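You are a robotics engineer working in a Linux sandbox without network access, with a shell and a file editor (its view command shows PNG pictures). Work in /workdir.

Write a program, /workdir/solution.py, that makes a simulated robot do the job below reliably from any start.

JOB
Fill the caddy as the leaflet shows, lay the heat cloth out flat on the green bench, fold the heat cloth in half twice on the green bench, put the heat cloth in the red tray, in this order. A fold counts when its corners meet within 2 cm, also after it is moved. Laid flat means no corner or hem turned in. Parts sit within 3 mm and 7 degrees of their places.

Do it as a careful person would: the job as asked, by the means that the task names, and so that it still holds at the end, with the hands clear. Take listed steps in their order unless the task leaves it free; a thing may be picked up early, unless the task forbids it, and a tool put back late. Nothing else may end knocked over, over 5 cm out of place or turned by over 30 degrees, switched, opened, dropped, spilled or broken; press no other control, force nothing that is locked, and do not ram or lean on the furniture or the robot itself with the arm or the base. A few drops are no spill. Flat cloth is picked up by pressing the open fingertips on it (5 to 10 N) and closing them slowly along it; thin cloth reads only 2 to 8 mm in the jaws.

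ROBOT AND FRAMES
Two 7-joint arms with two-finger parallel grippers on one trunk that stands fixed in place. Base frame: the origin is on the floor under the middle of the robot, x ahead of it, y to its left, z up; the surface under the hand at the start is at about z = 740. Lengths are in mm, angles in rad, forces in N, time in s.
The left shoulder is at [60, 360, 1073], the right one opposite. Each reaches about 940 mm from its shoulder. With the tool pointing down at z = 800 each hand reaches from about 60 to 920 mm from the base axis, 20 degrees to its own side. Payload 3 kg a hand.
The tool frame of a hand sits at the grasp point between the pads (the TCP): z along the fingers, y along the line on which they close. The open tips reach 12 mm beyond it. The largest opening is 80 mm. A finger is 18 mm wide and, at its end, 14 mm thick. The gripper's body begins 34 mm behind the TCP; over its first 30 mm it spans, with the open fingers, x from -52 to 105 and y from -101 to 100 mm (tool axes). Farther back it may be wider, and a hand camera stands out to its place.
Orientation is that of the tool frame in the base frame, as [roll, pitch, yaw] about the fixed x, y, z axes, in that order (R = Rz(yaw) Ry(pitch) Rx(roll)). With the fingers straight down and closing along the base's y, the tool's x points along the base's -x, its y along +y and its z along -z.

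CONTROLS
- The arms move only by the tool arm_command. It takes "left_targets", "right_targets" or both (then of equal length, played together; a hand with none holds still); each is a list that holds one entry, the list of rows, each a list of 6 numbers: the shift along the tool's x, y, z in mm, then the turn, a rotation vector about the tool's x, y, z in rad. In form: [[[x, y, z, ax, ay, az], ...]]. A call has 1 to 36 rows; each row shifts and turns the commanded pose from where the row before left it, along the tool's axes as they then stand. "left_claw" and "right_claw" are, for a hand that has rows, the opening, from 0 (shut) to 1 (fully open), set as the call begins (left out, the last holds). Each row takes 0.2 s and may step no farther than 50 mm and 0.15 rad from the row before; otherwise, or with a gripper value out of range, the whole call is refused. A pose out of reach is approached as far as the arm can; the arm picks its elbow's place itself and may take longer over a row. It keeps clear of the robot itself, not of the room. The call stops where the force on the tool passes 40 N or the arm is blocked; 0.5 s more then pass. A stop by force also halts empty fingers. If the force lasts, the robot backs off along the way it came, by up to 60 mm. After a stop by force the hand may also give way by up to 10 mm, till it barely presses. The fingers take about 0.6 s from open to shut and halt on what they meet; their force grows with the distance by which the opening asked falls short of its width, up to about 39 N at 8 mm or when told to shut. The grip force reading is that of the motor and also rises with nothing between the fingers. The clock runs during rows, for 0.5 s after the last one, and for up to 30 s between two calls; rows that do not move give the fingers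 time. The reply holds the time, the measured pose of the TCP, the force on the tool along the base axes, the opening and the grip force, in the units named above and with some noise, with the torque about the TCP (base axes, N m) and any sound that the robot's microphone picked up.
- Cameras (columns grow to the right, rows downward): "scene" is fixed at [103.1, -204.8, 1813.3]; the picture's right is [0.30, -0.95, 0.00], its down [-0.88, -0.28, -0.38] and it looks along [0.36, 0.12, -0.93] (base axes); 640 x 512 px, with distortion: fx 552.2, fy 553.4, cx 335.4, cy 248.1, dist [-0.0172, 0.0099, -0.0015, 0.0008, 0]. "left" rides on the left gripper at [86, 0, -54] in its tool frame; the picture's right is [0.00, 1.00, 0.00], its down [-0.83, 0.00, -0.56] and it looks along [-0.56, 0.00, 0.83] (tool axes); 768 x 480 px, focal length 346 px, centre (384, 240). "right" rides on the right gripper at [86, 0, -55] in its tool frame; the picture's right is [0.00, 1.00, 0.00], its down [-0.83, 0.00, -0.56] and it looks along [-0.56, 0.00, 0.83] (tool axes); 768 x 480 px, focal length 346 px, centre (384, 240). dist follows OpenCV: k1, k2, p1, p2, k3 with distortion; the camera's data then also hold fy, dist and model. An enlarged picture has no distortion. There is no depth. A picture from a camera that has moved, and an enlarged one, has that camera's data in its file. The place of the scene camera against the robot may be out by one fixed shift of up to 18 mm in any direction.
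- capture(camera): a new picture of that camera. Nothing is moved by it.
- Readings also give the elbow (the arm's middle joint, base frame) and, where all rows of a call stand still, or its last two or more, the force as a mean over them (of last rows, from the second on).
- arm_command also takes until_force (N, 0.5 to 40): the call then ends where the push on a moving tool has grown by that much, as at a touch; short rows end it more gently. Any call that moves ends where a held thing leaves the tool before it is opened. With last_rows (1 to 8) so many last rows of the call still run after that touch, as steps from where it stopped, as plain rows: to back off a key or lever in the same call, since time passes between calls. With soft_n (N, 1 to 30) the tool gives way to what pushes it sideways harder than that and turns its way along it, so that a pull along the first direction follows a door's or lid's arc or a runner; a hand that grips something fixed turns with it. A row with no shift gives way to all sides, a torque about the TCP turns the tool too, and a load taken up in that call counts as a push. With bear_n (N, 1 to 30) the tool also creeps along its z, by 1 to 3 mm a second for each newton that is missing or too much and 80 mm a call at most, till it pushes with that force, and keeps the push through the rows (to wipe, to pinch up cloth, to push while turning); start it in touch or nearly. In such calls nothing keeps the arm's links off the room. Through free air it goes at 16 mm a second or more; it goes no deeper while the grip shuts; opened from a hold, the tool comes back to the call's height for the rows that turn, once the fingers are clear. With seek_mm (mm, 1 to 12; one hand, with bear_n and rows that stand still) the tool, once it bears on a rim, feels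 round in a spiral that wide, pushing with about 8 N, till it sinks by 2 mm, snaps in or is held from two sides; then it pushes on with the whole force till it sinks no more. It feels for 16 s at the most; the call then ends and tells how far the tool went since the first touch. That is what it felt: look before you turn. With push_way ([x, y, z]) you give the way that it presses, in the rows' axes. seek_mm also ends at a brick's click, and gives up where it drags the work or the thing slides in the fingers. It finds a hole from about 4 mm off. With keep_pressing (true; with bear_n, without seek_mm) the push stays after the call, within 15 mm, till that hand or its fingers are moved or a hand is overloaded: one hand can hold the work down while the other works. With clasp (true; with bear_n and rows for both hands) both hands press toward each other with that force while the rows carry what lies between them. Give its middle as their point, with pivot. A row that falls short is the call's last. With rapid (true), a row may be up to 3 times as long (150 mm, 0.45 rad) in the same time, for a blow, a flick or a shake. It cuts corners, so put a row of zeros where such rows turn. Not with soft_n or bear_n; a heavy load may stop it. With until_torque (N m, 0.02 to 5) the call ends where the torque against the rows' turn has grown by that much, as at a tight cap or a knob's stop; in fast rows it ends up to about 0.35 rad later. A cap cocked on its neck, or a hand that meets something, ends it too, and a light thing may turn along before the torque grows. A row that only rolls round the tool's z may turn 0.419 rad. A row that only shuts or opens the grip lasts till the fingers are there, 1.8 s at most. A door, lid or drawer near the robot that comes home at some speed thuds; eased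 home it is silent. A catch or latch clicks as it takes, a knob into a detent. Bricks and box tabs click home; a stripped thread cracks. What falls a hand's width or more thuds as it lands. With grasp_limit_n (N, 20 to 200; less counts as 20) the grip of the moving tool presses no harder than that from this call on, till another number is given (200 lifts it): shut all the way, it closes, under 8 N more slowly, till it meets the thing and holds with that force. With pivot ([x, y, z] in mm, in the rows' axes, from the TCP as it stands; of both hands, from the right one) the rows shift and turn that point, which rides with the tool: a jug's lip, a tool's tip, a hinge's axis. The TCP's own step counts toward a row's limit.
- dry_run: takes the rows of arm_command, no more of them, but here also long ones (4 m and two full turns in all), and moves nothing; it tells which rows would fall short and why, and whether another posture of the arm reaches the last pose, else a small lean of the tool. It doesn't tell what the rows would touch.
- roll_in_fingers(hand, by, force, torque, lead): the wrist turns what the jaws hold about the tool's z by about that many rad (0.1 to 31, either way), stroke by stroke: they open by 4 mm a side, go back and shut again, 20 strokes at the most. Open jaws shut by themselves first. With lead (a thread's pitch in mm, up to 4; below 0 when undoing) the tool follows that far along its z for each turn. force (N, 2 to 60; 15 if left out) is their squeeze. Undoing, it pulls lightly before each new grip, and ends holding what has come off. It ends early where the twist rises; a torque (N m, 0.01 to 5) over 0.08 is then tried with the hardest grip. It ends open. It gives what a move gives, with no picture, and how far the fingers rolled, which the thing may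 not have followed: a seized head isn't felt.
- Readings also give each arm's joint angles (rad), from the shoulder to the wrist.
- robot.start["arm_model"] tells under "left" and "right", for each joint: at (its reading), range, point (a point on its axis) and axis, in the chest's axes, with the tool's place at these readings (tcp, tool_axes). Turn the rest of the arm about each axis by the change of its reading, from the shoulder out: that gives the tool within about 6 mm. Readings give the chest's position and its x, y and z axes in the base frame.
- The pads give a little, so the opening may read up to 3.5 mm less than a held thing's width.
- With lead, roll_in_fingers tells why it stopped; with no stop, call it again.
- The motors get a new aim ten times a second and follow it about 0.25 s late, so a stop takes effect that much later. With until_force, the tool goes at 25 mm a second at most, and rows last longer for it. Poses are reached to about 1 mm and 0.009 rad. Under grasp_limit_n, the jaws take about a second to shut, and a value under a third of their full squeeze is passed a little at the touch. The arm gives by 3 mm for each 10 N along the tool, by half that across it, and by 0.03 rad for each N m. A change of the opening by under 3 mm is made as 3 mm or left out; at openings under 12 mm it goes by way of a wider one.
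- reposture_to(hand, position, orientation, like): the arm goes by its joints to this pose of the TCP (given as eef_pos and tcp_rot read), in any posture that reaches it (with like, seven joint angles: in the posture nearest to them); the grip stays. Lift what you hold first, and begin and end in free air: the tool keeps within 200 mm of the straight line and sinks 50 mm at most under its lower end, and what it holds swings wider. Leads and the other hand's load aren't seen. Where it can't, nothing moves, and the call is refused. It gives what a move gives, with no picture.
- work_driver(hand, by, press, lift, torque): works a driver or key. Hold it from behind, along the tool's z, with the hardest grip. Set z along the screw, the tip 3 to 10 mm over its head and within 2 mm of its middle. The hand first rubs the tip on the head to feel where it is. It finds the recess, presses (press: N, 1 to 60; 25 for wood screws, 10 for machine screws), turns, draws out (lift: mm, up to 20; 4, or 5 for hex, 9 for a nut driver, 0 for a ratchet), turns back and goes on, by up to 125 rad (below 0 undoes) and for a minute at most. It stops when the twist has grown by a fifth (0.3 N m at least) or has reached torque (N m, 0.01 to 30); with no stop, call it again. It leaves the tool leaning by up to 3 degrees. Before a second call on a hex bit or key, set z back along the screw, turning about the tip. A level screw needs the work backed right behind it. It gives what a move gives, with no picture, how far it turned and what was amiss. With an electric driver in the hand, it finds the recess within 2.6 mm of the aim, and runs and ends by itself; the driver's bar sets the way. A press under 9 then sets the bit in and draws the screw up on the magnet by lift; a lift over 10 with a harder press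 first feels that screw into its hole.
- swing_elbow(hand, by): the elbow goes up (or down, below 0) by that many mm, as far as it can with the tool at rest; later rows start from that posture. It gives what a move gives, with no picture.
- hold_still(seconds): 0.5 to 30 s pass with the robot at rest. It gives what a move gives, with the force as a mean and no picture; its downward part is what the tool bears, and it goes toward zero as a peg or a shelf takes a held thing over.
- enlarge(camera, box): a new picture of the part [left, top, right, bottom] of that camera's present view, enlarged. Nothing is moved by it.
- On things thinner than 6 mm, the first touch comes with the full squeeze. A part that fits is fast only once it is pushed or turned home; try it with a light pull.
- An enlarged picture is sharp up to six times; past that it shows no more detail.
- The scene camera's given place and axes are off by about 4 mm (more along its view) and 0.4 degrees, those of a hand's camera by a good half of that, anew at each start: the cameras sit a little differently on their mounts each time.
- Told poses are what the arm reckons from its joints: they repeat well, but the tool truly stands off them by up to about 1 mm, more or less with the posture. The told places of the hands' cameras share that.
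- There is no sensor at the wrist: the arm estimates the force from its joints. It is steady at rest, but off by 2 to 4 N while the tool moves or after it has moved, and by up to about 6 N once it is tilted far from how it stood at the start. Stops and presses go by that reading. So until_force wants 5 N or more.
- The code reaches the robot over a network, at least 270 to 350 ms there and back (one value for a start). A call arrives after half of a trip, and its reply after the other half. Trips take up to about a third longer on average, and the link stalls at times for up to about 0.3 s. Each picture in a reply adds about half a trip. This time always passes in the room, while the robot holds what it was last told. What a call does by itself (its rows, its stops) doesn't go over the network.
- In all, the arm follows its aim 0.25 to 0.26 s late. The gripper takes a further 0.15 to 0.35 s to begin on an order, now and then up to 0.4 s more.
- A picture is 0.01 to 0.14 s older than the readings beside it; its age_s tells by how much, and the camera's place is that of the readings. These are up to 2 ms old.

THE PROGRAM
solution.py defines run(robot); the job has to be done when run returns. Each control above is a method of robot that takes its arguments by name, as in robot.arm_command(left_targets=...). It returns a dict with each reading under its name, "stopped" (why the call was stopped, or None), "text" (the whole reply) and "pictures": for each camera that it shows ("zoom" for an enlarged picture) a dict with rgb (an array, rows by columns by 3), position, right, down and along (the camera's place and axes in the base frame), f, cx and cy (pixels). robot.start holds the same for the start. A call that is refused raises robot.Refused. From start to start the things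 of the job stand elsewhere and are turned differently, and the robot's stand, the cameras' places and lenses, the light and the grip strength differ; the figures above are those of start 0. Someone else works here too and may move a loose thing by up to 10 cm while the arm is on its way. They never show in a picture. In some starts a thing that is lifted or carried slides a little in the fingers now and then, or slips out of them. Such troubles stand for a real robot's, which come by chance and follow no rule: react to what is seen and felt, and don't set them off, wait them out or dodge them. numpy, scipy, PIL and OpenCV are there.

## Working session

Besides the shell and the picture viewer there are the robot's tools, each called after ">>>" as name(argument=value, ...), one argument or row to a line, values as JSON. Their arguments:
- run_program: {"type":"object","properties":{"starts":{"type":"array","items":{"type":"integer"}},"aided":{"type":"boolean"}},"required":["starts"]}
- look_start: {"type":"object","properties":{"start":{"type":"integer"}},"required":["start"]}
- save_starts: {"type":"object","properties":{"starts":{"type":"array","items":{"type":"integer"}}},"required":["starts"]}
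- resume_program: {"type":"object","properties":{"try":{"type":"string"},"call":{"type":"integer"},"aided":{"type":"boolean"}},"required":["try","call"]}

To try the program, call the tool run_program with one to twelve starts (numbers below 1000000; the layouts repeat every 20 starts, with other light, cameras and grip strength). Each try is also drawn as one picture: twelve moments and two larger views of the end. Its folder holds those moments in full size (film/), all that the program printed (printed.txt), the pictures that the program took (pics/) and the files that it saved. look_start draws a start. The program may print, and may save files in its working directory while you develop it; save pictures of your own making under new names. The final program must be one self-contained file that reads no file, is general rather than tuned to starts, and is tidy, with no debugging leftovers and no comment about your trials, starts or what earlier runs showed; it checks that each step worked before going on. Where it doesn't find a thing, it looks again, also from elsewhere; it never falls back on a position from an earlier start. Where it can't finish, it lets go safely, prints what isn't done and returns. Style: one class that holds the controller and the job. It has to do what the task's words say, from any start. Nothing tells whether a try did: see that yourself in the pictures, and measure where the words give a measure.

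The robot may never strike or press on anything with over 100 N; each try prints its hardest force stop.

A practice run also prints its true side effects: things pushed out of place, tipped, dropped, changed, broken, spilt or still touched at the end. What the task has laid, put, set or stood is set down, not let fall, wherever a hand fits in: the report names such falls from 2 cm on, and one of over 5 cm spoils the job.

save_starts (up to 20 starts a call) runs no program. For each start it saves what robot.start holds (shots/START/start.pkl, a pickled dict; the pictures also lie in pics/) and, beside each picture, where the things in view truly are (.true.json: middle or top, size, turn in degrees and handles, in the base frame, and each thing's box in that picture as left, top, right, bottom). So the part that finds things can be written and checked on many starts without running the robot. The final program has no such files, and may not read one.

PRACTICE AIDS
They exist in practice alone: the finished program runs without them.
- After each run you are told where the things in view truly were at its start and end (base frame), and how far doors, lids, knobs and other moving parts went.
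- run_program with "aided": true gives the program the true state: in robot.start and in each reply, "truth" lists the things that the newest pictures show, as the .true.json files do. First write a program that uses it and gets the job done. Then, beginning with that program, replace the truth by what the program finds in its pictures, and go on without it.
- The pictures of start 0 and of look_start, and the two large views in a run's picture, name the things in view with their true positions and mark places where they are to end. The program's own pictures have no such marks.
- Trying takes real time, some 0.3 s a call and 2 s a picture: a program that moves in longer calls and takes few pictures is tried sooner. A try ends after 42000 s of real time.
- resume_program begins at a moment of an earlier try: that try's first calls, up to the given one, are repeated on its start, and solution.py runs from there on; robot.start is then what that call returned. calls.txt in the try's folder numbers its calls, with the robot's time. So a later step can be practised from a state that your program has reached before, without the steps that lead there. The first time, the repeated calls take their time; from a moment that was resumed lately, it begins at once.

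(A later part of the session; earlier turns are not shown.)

```bash
cd /workdir && cat dev/hooks.py dev/run_lab2.py dev/run_all.py dev/CH.py dev/ed.py src/final/run.py; sed -n 272,290p src/60_cloth.py
```

```text
# ---- dev hooks (not in the final file)
import os, pickle, time, traceback
np.set_printoptions(precision=2, suppress=True, linewidth=200)
def _note(self, *a):
    with open('log.txt', 'a') as f: f.write(f"[{self.readings['t']:.0f}] " + ' '.join(str(np.round(x, 2) if isinstance(x, (float, np.floating)) else x) for x in a).replace('array', '').replace('np.float64', '') + '\n')
Job.note = _note
def _trace(name, show=lambda s, r, a: ''):
    f = getattr(Job, name)
    def g(self, *a, **k):
        r = f(self, *a, **k); t = show(self, r, a)
        if t is not None: self.note(name, t)
        return r
    setattr(Job, name, g)
def _odd(s, r, a):
    extra = [l for l in s.readings['text'].split('\n') if not l.startswith(('t:', 'left_', 'right_', 'stops so far', 'chest', 'left joints', 'right joints'))]
    if r is False and 'as much as was asked' not in str(extra): return (extra, [(h, s.pose(h).round(), np.atleast_2d(a[0][h])[-1].round()) for h in a[0]])
_trace('move', _odd)
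_trace('can_follow', lambda s, r, a: None if r else 'no')
_trace('reset_posture')
_look = Job.look
def _keep(self, hand, *a, **k):
    v = _look(self, hand, *a, **k); self.nv = getattr(self, 'nv', 0) + 1
    os.makedirs('views', exist_ok=True)
    pickle.dump(dict(png=cv2.imencode('.png', v.rgb.astype(np.uint8))[1], hand=hand, told=v.told, focal=v.focal, centre=v.centre, cast=v.cast, err=self.cameras[hand].error,
                     pose=self.pose(hand), poses={h: self.pose(h) for h in SHOULDERS}, width=self.width(hand), t=self.readings['t'], truth=getattr(self.robot, 'last_truth', None),
                     known={k: getattr(self, k, None) for k in ('caddy', 'leaflet', 'bench', 'tray')}), open(f'views/{self.nv:03d}.pkl', 'wb'))
    return v
Job.look = _keep
class Spy:
    def __init__(s, robot): s.r = robot; s.last_truth = None; s.Refused = robot.Refused; s.start = robot.start
    def __getattr__(s, n):
        f = getattr(s.r, n)
        def g(**k):
            r = f(**k)
            if n in ('capture', 'enlarge') and r.get('truth') is not None: s.last_truth = r['truth']
            if 'left_eef_pos' in r and n not in ('capture', 'enlarge'):
                ex = [l[:200] for l in r['text'].split('\n') if l and not l.startswith(('t:', 'left_', 'right_', 'stops so far', 'chest', 'left joints', 'right joints'))]
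                a = {q: (len(v[0]) if 'targets' in q else round(v * 80, 1) if 'claw' in q else v) for q, v in k.items()}
                with open('trace.txt', 'a') as o: o.write(f"{r['t']:.1f} {n[:5]} {a} " + ' | '.join(f"{np.round(r[h + '_eef_pos'], 1).tolist()} w{r[h + '_gripper_width']} g{r[h + '_finger_force']} F{np.round(r[h + '_wrist_force']).astype(int).tolist()} q{np.round(r[h + '_joint angles'], 1).tolist()} e{np.round(r[h + '_elbow']).astype(int).tolist()}" for h in ('left', 'right')) + f' {ex}\n')
            return r
        return g
def ortho(cloth):
    pts = at(cloth.cells, BENCH + np.where(cloth.mask, cv2.GaussianBlur(cloth.heights, (0, 0), 2), 1.5))
    v = cloth.views[-1]; im = sample(v, v.rgb, pts); free = sample(v, v.free, pts) > 0.99
    for v in cloth.views[:-1]:
        im[~free] = sample(v, v.rgb, pts)[~free]; free |= sample(v, v.free, pts) > 0.99
    im = im * 170 / np.percentile(im[cloth.mask].max(-1), 80)
    return np.ascontiguousarray(np.clip(im, 0, 255).astype(np.uint8)[::-1, ::-1])
def _show(self, cloth, plan, tag=''):
    os.makedirs('steps', exist_ok=True); self.ns = getattr(self, 'ns', 0) + 1
    im = ortho(cloth); n = im.shape[0]
    px = lambda p: tuple(int(round(n - 1 - a)) for a in ((np.asarray(p)[:2] - cloth.cells[0, 0]) / 1.25)[::-1])
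    truth = [t for t in (getattr(self.robot, 'last_truth', None) or []) if 'own_corners' in t]
    pickle.dump(dict(cloth={k: v for k, v in vars(cloth).items() if k not in ('views', 'cells')}, origin=cloth.cells[0, 0], shape=cloth.cells.shape, im=cv2.imencode('.jpg', im, [1, 95])[1], truth=truth and truth[0],
                     plan=plan, view=self.nv, t=self.readings['t'], known={k: getattr(self, k, None) for k in ('caddy', 'leaflet', 'bench', 'tray', 'square')}), open(f'steps/{self.ns:02d}.pkl', 'wb'))
    for t in truth:
        for i, c in enumerate(t['own_corners']): cv2.circle(im, px(c), 3, (0, 255, 255), -1); cv2.putText(im, str(i), px(np.array(c[:2]) + (4, -4)), 0, 0.6, (0, 255, 255), 2)
    for hand, p in (plan.pinches.items() if plan else []):
        d = across(heading(p.along)) * p.opening / 2
        cv2.line(im, px(p.place - d), px(p.place + d), (255, 0, 255) if hand == 'left' else (255, 255, 0), 2)
    if hasattr(plan, 'track'):
        cv2.arrowedLine(im, px(plan.track[0]), px(plan.track[-1]), (255, 0, 255) if plan.hand == 'left' else (255, 255, 0), 2)
        for h, p in plan.pinches.items(): cv2.circle(im, px(p.place), 6, (255, 0, 255) if h == 'left' else (255, 255, 0), 1)
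    cv2.putText(im, f"{self.ns} t{self.readings['t']:.0f} {cloth.share:.2f} {tag}", (4, 20), 0, 0.7, (255, 255, 255), 2)
    cv2.imwrite(f'steps/{self.ns:02d}.png', im[..., ::-1])
    self.note('STEP', self.ns, truth and np.round(truth[0]['own_corners']).tolist(), plan and {h: (p.round(), round(plan.pinches[h].opening)) for h, p in plan.poses.items()})
Job.show = _show
def save_state(job): pickle.dump({k: v for k, v in vars(job).items() if k not in ('robot', 'readings')}, open('state.pkl', 'wb'))
def restore(robot, src):
    job = Job(Spy(robot)); n = os.getcwd().split('start')[-1]
    vars(job).update(pickle.load(open(f'/workdir/runs/{src}_start{n}/state.pkl', 'rb'))); job.nv = job.ns = 0; job.parking['right'][1] = max(job.tray[1] - 60, -480)
    return job
def guarded(job, f):
    try: f(job)
    except Unfinished as e: job.note('UNFINISHED', e)
    except Exception: job.note(traceback.format_exc()); print('CRASH')
    job.note('end')
def corners_now(job):
    job.robot.capture(camera='left')
    t = [t for t in job.robot.last_truth if 'own_corners' in t]
    return np.array(t[0]['own_corners']) if t else None
_trace('grip', lambda s, r, a: (s.readings['stopped'], [(h, s.pose(h)[:3], s.force(h), s.width(h)) for h in a[0]]) if s.readings['stopped'] else None)
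def _truth(self):
    t = [t for t in (self.robot.capture(camera='scene').get('truth') or []) if 'own_corners' in t] if self.robot.start.get('truth') else []
    if not t: return None
    c = np.array(t[0]['own_corners']); d = sorted(round(float(norm(a - b))) for a, b in combinations(c, 2))
    if d[-1] < 120 or d[1] < 60: return (c - c[0] * (1, 1, 0) - (0, 0, 741)).astype(int).tolist() if d[-1] < 120 else '', d[-1:] if d[-1] < 120 else d[:2]
    return c.astype(int).tolist(), d
Job.truth = _truth
def _c4(self):
    t = [t for t in (self.robot.capture(camera='scene').get('truth') or []) if 'own_corners' in t] if self.robot.start.get('truth') else []
    return np.array(t[0]['own_corners']) if t else None
def _mark(self, name, direction, plan=None):
    X = _c4(self); self.qplan = plan; self.draws = 0
    if X is not None: setattr(self, name, set(np.argsort(X[:, :2] @ heading(direction))[2:].tolist())); return getattr(self, name)
Job.mark = _mark
def _stack(self, aside):
    plan = self.qplan; X = _c4(self); self.draws = getattr(self, 'draws', 0) + 1
    if X is None: return
    I, B, A = self.inner, self.lower, {0, 1, 2, 3}
    try: order = [list(s)[0] for s in ((A - I) & B, I & B, I - B, A - I - B)]
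    except IndexError: order = [0, 1, 2, 3]
    h, = plan.poses; X = X[order]; self.D = max(norm(a - b) for a, b in combinations(X, 2)); z = X[:, 2] - 741; X = X - X[1]
    a, tw = plan.place[2], plan.twist; self.D2 = max(norm((a - b)[:2]) for a, b in combinations(X, 2))
    self.note('stack', aside, round(tw), (-X[:, :2] @ heading(a + tw)).round().astype(int), (-X[:, :2] @ heading(a - tw)).round().astype(int), z.astype(int), round(self.D), round(self.D2), self.width(h))
Job.stack = _stack
def _elbow(s, r, a):
    low = [(h, np.round(s.readings[h + '_elbow']), s.pose(h).round()) for h in a[0] if s.readings.get(h + '_elbow', [0, 0, 1e4])[2] < 1150]
    if low and s.readings['t'] > getattr(s, 'te', 0): s.te = s.readings['t'] + 30; return 'ELBOW', low
_trace('move', _elbow)
def _report(self, cloth, length, crease):
    corners, tips, _ = find_corners(cloth); sides = np.sort(side_lengths(corners))
    self.note('FOLDED', length, is_oblong(cloth, length), sides.round(), [c.height for c in loose_corners(cloth, crease)], self.truth()); self.show(cloth, None, f'{sides.round()}')
Job.report = _report
_spread = Job.spread_cloth
def _attempt(self):
    self.note('ATTEMPT', 0); c = _spread(self); save_state(self); return c
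Job.spread_cloth = _attempt
# cloth-only lab: parts stay where they stand
DRAWS = (np.inf,)
_room = Job.room_at
def room_at(self, cells):
    r = _room(self, cells)
    for p in (self.loose if self.tray_home is not None else []): r = np.minimum(r, norm(cells - p.pose[:2]) - 25)
    return r
Job.room_at = room_at
def prepare(job):
    views = job.survey(); job.calibrate_camera()
    job.find_loose(views, list(TUBE_COLOURS + ('candle', 'candle', 'block', 'glue')))
    job.see_tray()
    for hand in SHOULDERS: job.align_camera(hand)
    job.tray_home = job.tray; job.make_room(); save_state(job); job.note('ATTEMPT', 0)
def state(job, tag):
    c = job.see_cloth(job.square[:2]); job.show(c, None, tag)
    job.note('RESULT', tag, round(c.share, 2), is_flat(c), [(f.place.round(), round(f.lack), round(f.height), 'T' * bool(f.tent)) for f in find_flaws(c)] if c.share > 0.9 else ''); return c
def run(robot): guarded(Job(Spy(robot)), body)
START = int(os.getcwd().split('start')[-1]) if 'start' in os.getcwd() else 0
LIMIT = 620
_see = Job.see_cloth
def _limited(self, place):
    if self.readings['t'] > LIMIT + getattr(self, 'grace', 0): raise Unfinished('dev time limit')
    return _see(self, place)
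Job.see_cloth = _limited
_legs = Job.lead_in_legs
def _probed(self, paths, legs):
    if len(paths) == 2 and legs[0] == (1, 15, 0):
        for rise in (50, 100, 150):
            self.lead({h: p[0] - (0, 0, 196 - rise, 0, 0, 0) for h, p in paths.items()}, 15)
            for h in paths: self.look(h)
            self.note('probe', rise, self.nv, np.round(_c4(self)).tolist(), [self.pose(h)[:2].round().tolist() for h in SHOULDERS])
    return _legs(self, paths, legs)
Job.lead_in_legs = _probed
def body(job):
    prepare(job)
    cloth = job.spread_cloth(); job.grace = 300
    X = _c4(job); true = bearing(X[1, :2] - X[3, :2]) - job.square[2]
    job.note('BIAS', round(wrap(job.bias, 180)), round(wrap(true, 180))); job.bias = true
    place = job.halve(cloth)
    if place is not None:
        cloth = job.see_folded(place, 2, 26, stroke=False)
        plan = cloth and job.quarter(cloth, place[2])
        if plan:
            cloth = job.see_folded(plan.place, 4, 30)
            if cloth and job.readings['t'] < 720:
                job.see_folded(job.stow(cloth, plan.place[2], plan.twist), 4, 30, False)

LIMIT = 1000
_see = Job.see_cloth
def _limited(self, place):
    if self.readings['t'] > LIMIT + getattr(self, 'grace', 0): raise Unfinished('dev time limit')
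    return _see(self, place)
Job.see_cloth = _limited
_fs = Job.fold_and_stow
def _graced(self, cloth):
    self.grace = 500; r = _fs(self, cloth); self.grace = 0; return r
Job.fold_and_stow = _graced
def body(job):
    try:
        job.fill_caddy(); save_state(job); job.note('CADDY DONE')
        job.tidy_cloth(); job.note('ALL DONE')
    finally: job.clear_hands()
def run(robot): guarded(Job(Spy(robot)), body)
import sys,re; exec(open('/workdir/dev/steps.py').read())
rows=[]
for r in sys.argv[1:]:
  for d in sorted(glob.glob(f'/workdir/runs/{r}_start*')):
    if not os.path.exists(d+'/log.txt'): continue
    L=open(d+'/log.txt').read().split('\n'); q=None; n=0
    for i,l in enumerate(L):
        m=re.match(r'\[\d+\] quarter to \[(.*?)\]',l)
        if m: q=np.array(m[1].split(),float); n+=1
        m=re.match(r'\[\d+\] stack \S+ (\S+) \[(.*?)\] \[(.*?)\] \[(.*?)\] (\d+)',l)
        if not m or 'quartered' not in ' '.join(L[i+1:i+3]): continue
        tw=float(m[1]); a,b,z=(np.array(m[k].split(),int) for k in (2,3,4))
        st=next((re.search(r'STEP (\d+)',x)[1] for x in L[i:i+8] if 'STEP' in x),None)
        if st is None: continue
        c=sload(f'{d}/steps/{int(st):02d}.pkl'); mid,inw=side_toward(c,q[2]+tw); al=heading(bearing(-inw)-2*tw)
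        hs=[height_near(c,mid+al*s+inw*10,9,70) for s in (-68,-35,0,35)]
        end=[re.findall(r'\[(\d+)\]\)$',x) for x in L[i:] if 'FOLDED 165' in x][:4]
        rg=next((x.split()[-2] for x in L[i:] if 'ragged' in x),'')
        rows.append((int(m[5]),f"{d[-12:].replace('_start',':')}:{st} n{n} {'N' if tw>0 else 'W'} a{a} b{b} z{z} D{m[5]} rot {(a[2:].sum()-a[:2].sum()-b[2:].sum()+b[:2].sum())/4:.0f} crease {np.round(hs).astype(int)} rg {rg} {[e[0] for e in end if e]}"))
for _,s in sorted(rows): print(re.sub(r' +',' ',s))
def edit(p, *pairs):
    p='/workdir/'+(p if '/' in p else 'src/'+p); s=open(p).read()
    for a,b in pairs:
        assert s.count(a)==1,(p,a,s.count(a)); s=s.replace(a,b)
    open(p,'w').write(s)
def between(p, a, b, new):
    p='/workdir/'+(p if '/' in p else 'src/'+p); s=open(p).read(); i=s.index(a); j=s.index(b,i+1) if b else len(s)
    open(p,'w').write(s[:i]+new+s[j:])

    def work(self):
        """Do the steps of the job in their order. If one fails, say what is left undone."""
        steps = {'fill the caddy': self.fill_caddy, 'lay out, fold and put away the cloth': self.tidy_cloth}
        try:
            for name, step in list(steps.items()):
                step()
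                del steps[name]
        except (Unfinished, self.robot.Refused) as trouble:
            print(f'Not done: {"; ".join(steps)} ({trouble}).')
        finally:
            try:
                self.clear_hands()
            except (Unfinished, self.robot.Refused) as trouble:
                print(f'Not done: clear the hands ({trouble}).')


def run(robot):
    Job(robot).work()
            self.undo_pinch(plan.poses, 36)
            self.rise(plan.poses)
            self.move(plan.back)
            return None
        if len(hands) == 2 and self.lift_cloth(plan.paths):
            *middle, _, angle, _ = station_of(plan.poses)
            self.bias = self.bias + self.square[2] - angle if cloth.share > 0.48 else 45.0
            self.lay_with_both(1 if (middle - cloth.centre) @ heading(angle) > 0 else -1, flip, self.released and cloth.share < 0.7)
        self.put_cloth_down()
        self.avoided = [self.pose(hand)[:2] for hand in hands if plan.pinches[hand].kind == 'hem']
        return plan.pinches

    def unfold(self, place):
        """Open a fold that went wrong and lies at a pose, by the top layer at the corners farthest from the creases."""
        self.make_room()
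        for deep in (1, 2, 1, 2):
            cloth = self.see_cloth(place[:2])
            holds = find_holds(cloth, deep)
            depths = np.array([hold.place @ heading(place[2]) + 15 * (hold.angle > 125) for hold in holds])
```

```bash
cd /workdir && cat src/30_cloth_vision.py; python dev/CH.py 163 166
```

```text
# ---------------------------------------------------------------- seeing the cloth

CLOTH = 330.0
CLOTH_TOP = BENCH + 1.5
INSET = 25.0  # how far from a corner the fingers take a hem


def height_map(views, cells):
    """The height of the surface over each cell, from where the grain of the views agrees best.

    Where glare leaves no grain, it is taken to be low.
    """
    def smooth(image, width):
        return cv2.GaussianBlur(image, (0, 0), width)

    grains = []
    for view in views:
        grey = np.log(view.rgb.mean(-1) + 10)
        grain = smooth(grey, 0.8) - smooth(grey, 3.0)
        grains.append(np.dstack([grain / np.sqrt(smooth(grain ** 2, 3.0) + 1e-5), view.free]))
    levels = np.r_[np.arange(-3, 15, 1.0), np.arange(15, 70, 2.0)]
    agreement = []
    for level in levels:
        seen = [sample(view, grain, at(cells, BENCH + level)) for view, grain in zip(views, grains)]
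        pairs = [(one[..., 1] * other[..., 1], one[..., 0] * other[..., 0]) for one, other in combinations(seen, 2)]
        agreement.append(smooth(sum(free * match for free, match in pairs), 3.0)
                         / np.maximum(smooth(sum(free for free, _ in pairs), 3.0), 0.5))
    glare = np.max([sample(view, view.rgb[..., 1], at(cells, CLOTH_TOP)) for view in views], 0) > 245
    return np.float32(np.where(glare & (np.max(agreement, 0) < 0.35), 3, levels[np.argmax(agreement, 0)]))


def mounting_shift(views, cells):
    """How far a camera is out sideways, from two views that it took at one place, half a turn apart."""
    points, step = at(cells, CLOTH_TOP), cells[1, 0, 0] - cells[0, 0, 0]
    first, second = (cv2.GaussianBlur(blend([view], 'bench', points)[0], (0, 0), 2) for view in views)
    free = grown(blend(views, 'bench', points)[1] > 1.99, -12)
    with suppress(cv2.error):
        warp = cv2.findTransformECC(first, second, np.eye(2, 3, dtype=np.float32), cv2.MOTION_TRANSLATION,
                                    (3, 50, 1e-5), np.uint8(free), 5)[1]
        return np.clip(warp[::-1, 2] * step @ views[0].axes[:2, :2] / 2, -9, 9)
    return np.zeros(2)


def outline_of(mask, cells, spacing=2.0):
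    """The border of a mask as evenly spaced points, counterclockwise."""
    border = max(cv2.findContours(np.uint8(mask), cv2.RETR_EXTERNAL, cv2.CHAIN_APPROX_NONE)[0], key=len)[:, 0]
    points = cells[border[:, 1], border[:, 0]]
    points = sum(np.roll(points, shift, 0) * weight for shift, weight in ((-1, 0.25), (0, 0.5), (1, 0.25)))
    if cv2.contourArea(np.float32(points), oriented=True) < 0:
        points = points[::-1]
    lengths = np.r_[0, np.cumsum(norm(np.diff(points, axis=0)))]
    return np.column_stack([np.interp(np.arange(0, lengths[-1], spacing), lengths, axis) for axis in points.T])


def find_cloth(views, cells, allowed):
    """The cloth as the views show it: its mask, heights, outline and share of its full area. Or None."""
    step = cells[1, 0, 0] - cells[0, 0, 0]
    colour, _ = blend(views, 'cloth', at(cells, CLOTH_TOP))
    mask = largest(opened(binary_fill_holes((colour > 0.6) & allowed), 2 / step))
    if mask.sum() * step ** 2 < 0.05 * CLOTH ** 2:
        return None
    heights = cv2.medianBlur(height_map(views, cells), 5)
    return Record(cells=cells, mask=mask, heights=heights, outline=outline_of(mask, cells),
                  centre=cells[mask].mean(0), share=mask.sum() * step ** 2 / CLOTH ** 2)


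def value_at(cloth, values, points):
    """The values of a map of the cloth's cells at points."""
    indices = (points - cloth.cells[0, 0]) / (cloth.cells[1, 0, 0] - cloth.cells[0, 0, 0])
    return map_coordinates(np.float32(values), np.moveaxis(indices, -1, 0), order=1)


def height_near(cloth, place, radius, percentile=70):
    near = cloth.mask & (norm(cloth.cells - place) < radius)
    return float(np.percentile(cloth.heights[near], percentile)) if near.any() else 0.0


def meeting(first, second):
    """Where two lines meet, each given by a point and a direction."""
    normal = across(second[1])
    slope = first[1] @ normal
    return first[0] + first[1] * ((second[0] - first[0]) @ normal) / (slope if abs(slope) > 1e-6 else 1e-6)


def find_tips(outline, reach, widest):
    """The inner angle at each point of an outline, over so many points to either side, and a mask of its tips."""
    back, ahead = (np.roll(outline, shift, 0) - outline for shift in (reach, -reach))
    angles = (bearing(back.T) - bearing(ahead.T)) % 360
    return angles, (angles == minimum_filter1d(angles, 2 * reach - 1, mode='wrap')) & (angles < widest)


def find_holds(cloth, deep=0):
    """The places of the outline at which the cloth may be taken: its tips, and where it runs straight.

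    Each has the directions of its hems, ahead and back, and a worth that is highest for a true corner.
    A hold that is one or two steps deep has both fingers on the cloth, and so takes only the top layer.
    """
    outline = cloth.outline
    angles, tips = find_tips(outline, 11, 125)
    straight = (np.abs(angles - 180) < 25) & (np.arange(len(outline)) % 7 == 0)
    holds = []
    for index in np.flatnonzero(tips | straight):
        place = outline[index]
        if tips[index]:
            arms = [outline[(index + way * np.arange(4, 17)) % len(outline)] for way in (1, -1)]
            lines = [(arm.mean(0), unit(arm[-5:].mean(0) - arm[:5].mean(0))) for arm in arms]
            hems, blunt = [way for _, way in lines], norm(meeting(*lines) - place)
            bend = max(np.ptp((arm - point) @ across(way)) for arm, (point, way) in zip(arms, lines))
            worth = (np.interp(angles[index], (45, 75, 103, 125), (0.4, 1, 1, 0.4))
                     * np.interp(bend, (2, 8), (1, 0.6)) * np.interp(blunt, (3, 9), (1, 0.6)))
            place = meeting(*lines) if blunt < 4 else place
        else:
            hems = unit(outline[(index + 11) % len(outline)] - outline[index - 11]) * [[1], [-1]]
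            worth = np.interp(abs(angles[index] - 180), (8, 25), (0.6, 0.45))
        holds.append(Record(place=place, hems=hems, worth=worth, angle=angles[index], along=2.0 * index,
                            deep=deep * (angles[index] > 65), vain=False))
    return holds


def fit_quadrangle(outline):
    """The corners, counterclockwise, of the four-sided shape that an outline follows."""
    corners = cv2.boxPoints(cv2.minAreaRect(np.float32(outline))).astype(float)
    if cv2.contourArea(np.float32(corners), oriented=True) < 0:
        corners = corners[::-1]
    for reach in (25, 8, 4):
        lines = []
        for start, end in zip(corners, np.roll(corners, -1, 0)):
            way, length = unit(end - start), norm(end - start)
            along, inside = (outline - start) @ way, (outline - start) @ across(way)
            near = (along > 20) & (along < length - 20) & (np.abs(inside) < reach)
            slope, offset = np.polyfit(along[near], inside[near], 1) if near.sum() > 20 else (0, 0)
            lines.append((start + across(way) * offset, unit(way + across(way) * slope)))
        corners = np.array([meeting(lines[index - 1], lines[index]) for index in range(4)])
    return corners


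def find_corners(cloth):
    """The corners of a cloth that lies four-sided: where each should be, its true tip, and the way out."""
    corners = fit_quadrangle(cloth.outline)
    sides = unit(np.roll(corners, -1, 0) - corners)
    ways = unit(np.roll(sides, 1, 0) - sides)
    return corners, cloth.outline[(cloth.outline @ ways.T).argmax(0)], ways


def find_middles(cloth):
    """The middle of each side of a cloth that lies four-sided, halfway between its tips, and the ways in."""
    tips = find_corners(cloth)[1]
    ways = unit(np.roll(tips, -1, 0) - tips)
    middles = (np.roll(tips, -1, 0) + tips) / 2
    for middle, way in zip(middles, ways):
        along, inside = (cloth.outline - middle) @ way, (cloth.outline - middle) @ across(way)
        middle += across(way) * np.median(inside[np.argsort(np.abs(along) + np.abs(inside) / 4)[:9]])
    return middles, across(ways)


def side_toward(cloth, direction):
    """The middle of the side of the cloth that faces a direction, and the way in from there."""
    middles, ways = find_middles(cloth)
    index = (ways @ heading(direction)).argmin()
    return middles[index], ways[index]


def flaw_at(cloth, place, way, lack):
    """What is amiss at a place on the outline: how much cloth is lacking there, and how far it stands up.

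    It is a tent if it also stands up well inside the hem's proper line, and a curl otherwise.
    """
    edge, behind = (height_near(cloth, place - way * depth, 6, 50) for depth in (6, max(25 - lack, 10)))
    thickness = height_near(cloth, place - way * 8, 20)
    height, tent = min(max(edge, behind), 2 * thickness + 3), behind > 8 and thickness > 6.5
    high = cloth.mask & (norm(cloth.cells - place) < 36) & (cloth.heights > 0.75 * height)
    if tent and high.any():
        place = place + across(way) * ((cloth.cells[high].mean(0) - place) @ across(way))
    return Record(place=place, way=way, lack=lack, height=height, tent=tent, thickness=thickness)


def find_flaws(cloth):
    """Where the cloth falls short of a full square or stands up, worst first, each with the way to its hem's middle.

    Of two opposite hems that may be the cause of a lack, the one that is turned in is the thicker.
    """
    tree, (corners, tips, ways) = KDTree(cloth.outline), find_corners(cloth)
    ends = np.where(norm(tips - corners)[:, None] > 9, corners, tips)
    sides = np.roll(ends, -1, 0) - ends
    lacks = np.maximum(CLOTH - 2 - norm(sides), 0)
    shares = np.linspace(0.1, 0.9, 17)[:, None]
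    at_corners, at_hems = [], []
    for index, (corner, end, side) in enumerate(zip(corners, ends, sides)):
        outward = -across(unit(side))
        hem = end + side * shares + outward * np.interp(shares, (0, 1), lacks[[index - 1, index - 3]])
        for flaws, points, way, most, highest in ((at_corners, corner[None], ways[index], 8, 8.5), (at_hems, hem, outward, 10, 14)):
            depths, nearest = tree.query(points)
            depths *= value_at(cloth, cloth.mask, points) < 0.5
            found = [flaw_at(cloth, place, unit(point - place + 10 * way) if depth else way, depth)
                     for point, place, depth in zip(points, cloth.outline[nearest], depths)]
            sizes = np.array([max(flaw.lack / most, flaw.height / highest) for flaw in found])
            weights = np.cumsum(sizes ** 3 * (sizes > 1))
            if weights[-1]:
                flaws.append(found[np.searchsorted(weights, weights[-1] / 2)])
    for flaw in at_corners:  # a tip that stands upright is too thin to show its height
        flaw.height = max(flaw.height, 9.5 * (8 < flaw.lack < 15))
    flaws = at_corners + [flaw for flaw in at_hems if flaw.thickness > 4.5 or not any(
        flaw.way @ other.way < -0.95 and other.thickness >= flaw.thickness + 2 for other in at_hems)]
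    for flaw in flaws:
        hem = unit(sides[np.abs(sides @ flaw.way).argmin()])
        flaw.hem = hem * np.sign((cloth.centre - flaw.place) @ hem)
    return sorted(flaws, key=lambda flaw: -max(flaw.lack, flaw.height) * min(flaw.thickness + 1, 8))


def side_lengths(corners):
    return norm(np.roll(corners, -1, 0) - corners)


def is_flat(cloth, blunt):
    """Whether the cloth is a full square, with straight hems, and corners that a curl makes no more than so blunt."""
    corners, tips, _ = find_corners(cloth)
    hems = np.linspace(corners, np.roll(corners, -1, 0), 40)
    lacks = KDTree(cloth.outline).query(hems)[0] * (value_at(cloth, cloth.mask, hems) < 0.5)
    return (side_lengths(corners).min() > CLOTH - 9 and side_lengths(tips).min() > CLOTH - 13
            and lacks.max() < blunt and lacks[3:-3].max() < 8.5)


def upper_side(cloth, bias):
    """The way to the half of a flat cloth that is best on top in the first fold; the longer, the more it matters.

    A curled corner on the bias would be tucked in underneath. One off the bias would stand up on the folded cloth.
    """
    upper = np.zeros(2)
    for corner, tip, way in zip(*find_corners(cloth)):
        curl = max(height_near(cloth, tip - way * 3, 8, 50) - height_near(cloth, tip - way * 80, 45, 30),
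                   11 * ((corner - tip) @ way > 8))
        on_bias = abs(way @ heading(bias)) > 0.707
        upper += way * np.interp(curl, (2, 4, 7, 13), (0, 0.05, 0.4, 1.2) if on_bias else (0, -0.25, -0.7, -1))
    return upper


def is_oblong(cloth, length):
    """Whether the cloth is a rectangle of half its width and a length."""
    corners, tips, _ = find_corners(cloth)
    excess = np.sort(side_lengths(corners)) - np.repeat((CLOTH / 2, length), 2)
    return -8 < excess.min() and excess.max() < 16 and norm(tips - corners).max() < 40


def loose_corners(cloth, crease):
    """The corners of a folded cloth that lie opposite the direction of the crease: their tips, ways out and heights."""
    return [Record(place=tip, way=way, height=min(height_near(cloth, tip - way * 14, 14, 85), 20))
            for _, tip, way in zip(*find_corners(cloth)) if way @ heading(crease) < -0.4]


def raggedness(view, corner, floor):
    """About how far the layers of a loose corner are apart, over a floor at a height.

    It shows in how blunt and how notched the corner is, and in the span of the tips that stick out of it.
    """
    cells = grid(corner.place - 100, corner.place + 100, 0.5)
    mask = largest(opened(blend([view], 'cloth', at(cells, BENCH + 4))[0] > 0.5, 1))
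    if mask.mean() < 0.02:
        return np.inf
    outline = outline_of(mask, cells, 1.0)
    outline = outline - outline[(outline @ corner.way).argmax()]
    near = np.float32(outline[norm(outline) < 55])
    notch = -gap(cv2.convexHull(near)[:, 0], near).min()
    frames = (turned(near, turn - bearing(corner.way)) for turn in range(20, 71))
    blunt = min(points.max(0).sum() - points.sum(1).max() for points in frames)
    tips = outline[find_tips(outline, 4, 140)[1] & (norm(outline) < 45)]
    return max(blunt + 2 * notch, np.hypot(norm(tips[:, None] - tips).max(initial=0), corner.height - floor - 2))
163:464:7 n1 W a[-2 0 2 1] b[5 0 0 5] z[0 1 3 3] D7 rot 1 crease [19 14 9 15] rg 9.0 ['7', '8']
166:488:8 n1 W a[-3 0 -1 -3] b[ 4 0 -2 1] z[0 2 4 5] D7 rot 1 crease [17 11 14 15] rg 11.4 ['8', '11', '11', '11']
163:470:8 n1 N a[-1 0 3 -3] b[-3 0 -5 1] z[0 2 4 7] D9 rot 0 crease [13 11 10 15] rg 10.91 ['9', '9']
163:475:6 n1 N a[-7 0 1 -8] b[ 3 0 -4 2] z[0 1 4 4] D12 rot 1 crease [ 8 7 8 13] rg 16.4 ['12', '16']
166:485:10 n1 W a[ 0 0 1 -4] b[0 0 0 3] z[ 0 3 4 11] D12 rot -2 crease [15 13 13 17] rg 13.91 ['13', '11', '12']
166:486:6 n1 W a[0 0 9 4] b[ 0 0 -8 -2] z[0 2 2 6] D12 rot 6 crease [21 11 8 14] rg 12.53 ['12', '14']
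166:491:8 n1 W a[-2 0 -1 -2] b[0 0 0 2] z[ 0 2 4 12] D12 rot -1 crease [19 13 12 17] rg 10.0 ['12', '12']
163:478:8 n1 W a[-3 0 -5 -6] b[ 3 0 8 11] z[0 2 0 0] D13 rot -6 crease [21 17 7 15] rg 12.52 ['13', '9']
163:466:6 n1 W a[ -3 0 -4 -11] b[2 0 0 4] z[0 1 3 9] D14 rot -4 crease [14 10 9 15] rg 7.44 ['14', '14', '14', '25']
163:469:7 n1 W a[-1 0 -3 -5] b[ 4 0 11 13] z[0 6 5 5] D14 rot -7 crease [23 19 11 19] rg 11.18 ['14', '10']
166:480:7 n1 N a[-2 0 6 1] b[ 6 0 -5 3] z[0 2 3 4] D14 rot 4 crease [11 8 11 14] rg 14.74 ['13', '16']
163:461:8 n1 W a[-7 0 6 -6] b[ 2 0 -5 -1] z[0 2 3 4] D15 rot 4 crease [15 13 14 19] rg 11.98 ['14', '16']
166:484:9 n1 W a[ -3 0 -6 -11] b[2 0 5 9] z[0 1 5 7] D16 rot -6 crease [13 9 9 14] rg 15.31 ['15', '11']
163:463:7 n1 N a[-2 0 9 1] b[ 0 0 -14 -6] z[0 2 4 4] D18 rot 8 crease [ 9 7 7 13] rg 20.05 ['17']
163:460:7 n1 N a[-2 0 7 -4] b[ 3 0 -12 -6] z[ 0 4 7 10] D19 rot 6 crease [ 9 7 8 14] rg 21.75 ['19']
163:472:20 n1 W a[-1 0 8 2] b[ 2 0 -13 -10] z[ 0 2 9 13] D19 rot 9 crease [15 13 14 17] rg 19.68 ['19', '21']
163:473:9 n1 N a[-2 0 4 -4] b[ 0 0 -16 -8] z[ 0 2 10 17] D20 rot 6 crease [11 11 12 14] rg 22.8 ['20', '20']
166:483:7 n1 N a[-1 0 11 3] b[ -4 0 -17 -12] z[0 2 6 6] D21 rot 10 crease [11 10 12 15] rg 22.73 ['21', '20']
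166:489:6 n1 W a[ 2 0 16 12] b[ -2 0 -11 -3] z[ 0 1 8 10] D21 rot 10 crease [19 14 14 17] rg 15.03 ['21', '22', '24']
163:467:28 n2 N a[ 0 0 8 -7] b[ -4 0 -11 0] z[ 0 2 1 14] D23 rot 2 crease [15 13 13 17] rg 26.58 ['23', '22']
163:466:19 n2 W a[ -7 0 -1 -17] b[ 9 0 -6 12] z[ 0 2 17 9] D25 rot -2 crease [ 9 9 8 15] rg 23.26 ['25']
163:467:11 n1 N a[-17 0 0 -25] b[18 0 0 17] z[ 3 8 10 3] D31 rot -2 crease [17 19 17 14] rg 32.02 ['31', '23', '22']
```

```bash
cd /workdir && for r in 152 155 156 158 162 163 166; do for d in runs/${r}_start*; do n=$(grep -c 'fin held' $d/log.txt); if [ $n -gt 1 ]; then echo $d; grep 'fin held' $d/log.txt | cut -c1-30,80-140; fi; done; done; cat dev/FN2.py; grep -n "def tray_points" -A8 src/20_hand.py; grep -n "def clearance" -A28 src/20_hand.py
```

```text
runs/155_start320
[901] fin held 0.0 ([[0, 0, 0]
[949] fin held 3.7 ([[0, 0, 0]
runs/155_start328
[798] fin held 0.0 ([[0, 0, 4]
[855] fin held 6.7 ([[0, 0, 4]
runs/163_start466
[718] fin held 0.0 ([[0, 0, 1]
[778] fin held 0.0 ([[0, 0, 1]
import sys,re; exec(open('/workdir/dev/steps.py').read())
ims=[]
for r in sys.argv[1:]:
  for d in sorted(glob.glob(f'/workdir/runs/{r}_start*')):
    if not os.path.exists(d+'/log.txt'): continue
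    L=open(d+'/log.txt').read().split('\n'); q=None
    for i,l in enumerate(L):
        m=re.match(r'\[\d+\] quarter to \[(.*?)\]',l)
        if m: q=np.array(m[1].split(),float)
        m=re.match(r'\[\d+\] fin \[(.*?)\] corner \[(.*?)\] angle (\S+)',l)
        if not m or q is None: continue
        foot,corner=(np.array(m[k].split(),float) for k in (1,2)); angle=float(m[3])
        st=next((re.search(r'STEP (\d+)',x)[1] for x in L[i:] if 'STEP' in x),None)
        if st is None: continue
        held=next((x for x in L[i+1:] if 'fin ' in x),'')
        c=sload(f'{d}/steps/{int(st):02d}.pkl'); k=c.d['known']; tw=drawing_twist(k['bench']); out=heading(angle+tw); al=heading(angle-tw)
        rel=q[:2]+heading(q[2])*88+heading(q[2]+tw)*5
        o=(c.outline-foot)@np.array([out,al]).T; near=np.abs(o[:,1])<9
        hs=[value_at(c,c.heights,(foot+out*x+al*np.arange(-8,9,2)[:,None])) for x in range(14,-30,-4)]
        w=held.split('fin ')[-1][:8]
        print(d[-12:],st,w,'foot-rel',((foot-rel)@np.array([out,al]).T).round(),'edge',o[near,0].max().round(),np.round(np.median(hs,1)).astype(int))
104:def tray_points(pose):
105-    return at(placed(ring(115, 80, square=True)[0], pose), BENCH + 30)
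106-
107-
108-def wall_points(bench):
109-    """Points on the wall behind the bench."""
110-    return np.insert(grid((-700, BENCH + 60), (400, 1400), 40).reshape(-1, 2), 0, bench[:, 0].max() + 12, axis=1)
111-
112-
65:def clearance(poses, opening, points, closing=False):
66-    """For each pose, how near the hand comes to any of the points; negative where it covers one."""
67-    half, inner = opening / 2, -1e3 if closing else opening / 2
68-    boxes = np.array([  # spans along the tool's x, sideways from its middle, and behind the TCP
69-        (-9, 9, inner, half + 14, -12, 6), (-9, 9, inner, half + 17, 6, 12), (-9, 9, inner, half + 21, 12, 17),
70-        (-10, 10, inner, half + 26, 17, 35), (-21, 21, -1e3, 101, 34, 100), (-27, 27, -1e3, 101, 55, 100),
71-        (-52, 0, -1e3, 17, 44, 100), (0, 80, -1e3, 17, 69, 100), (75, 106, -1e3, 16, 49, 100),
72-        (-58, 58, -1e3, 58, 100, 280)], np.float32)
73-    poses = np.atleast_2d(poses)
74-    nearest = np.full(len(poses), 60.0)
75-    for index, (pose, axes) in enumerate(zip(poses, orientation(poses).as_matrix())):
76-        local = ((points - pose[:3]) @ axes * (1, 1, -1)).astype(np.float32)
77-        local[:, 1] = np.abs(local[:, 1])
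78-        local = local[(np.abs(local[:, :2]).max(1) < 150) & (local[:, 2] > -50), None]
79-        if len(local):
80-            outside = np.maximum(boxes[:, ::2] - local, local - boxes[:, 1::2])
81-            nearest[index] = (norm(np.maximum(outside, 0)) + np.minimum(outside.max(-1), 0)).min()
82-    return nearest
83-
84-
85-def part_points(name, pose, foot=BENCH):
86-    """Points on the surface of an upright part."""
87-    part = PARTS[name]
88-    rim = placed(ring(part.radius, 16, part.square)[0], pose)
89-    top = part.height if name in TUBE_COLOURS else part.band[1]
90-    layers = [at(rim, foot + height) for height in np.arange(top, 20, -9)]
91-    return np.vstack(layers + [at([pose] * 3, foot + np.linspace(top, part.height, 3))])
92-
93-
```

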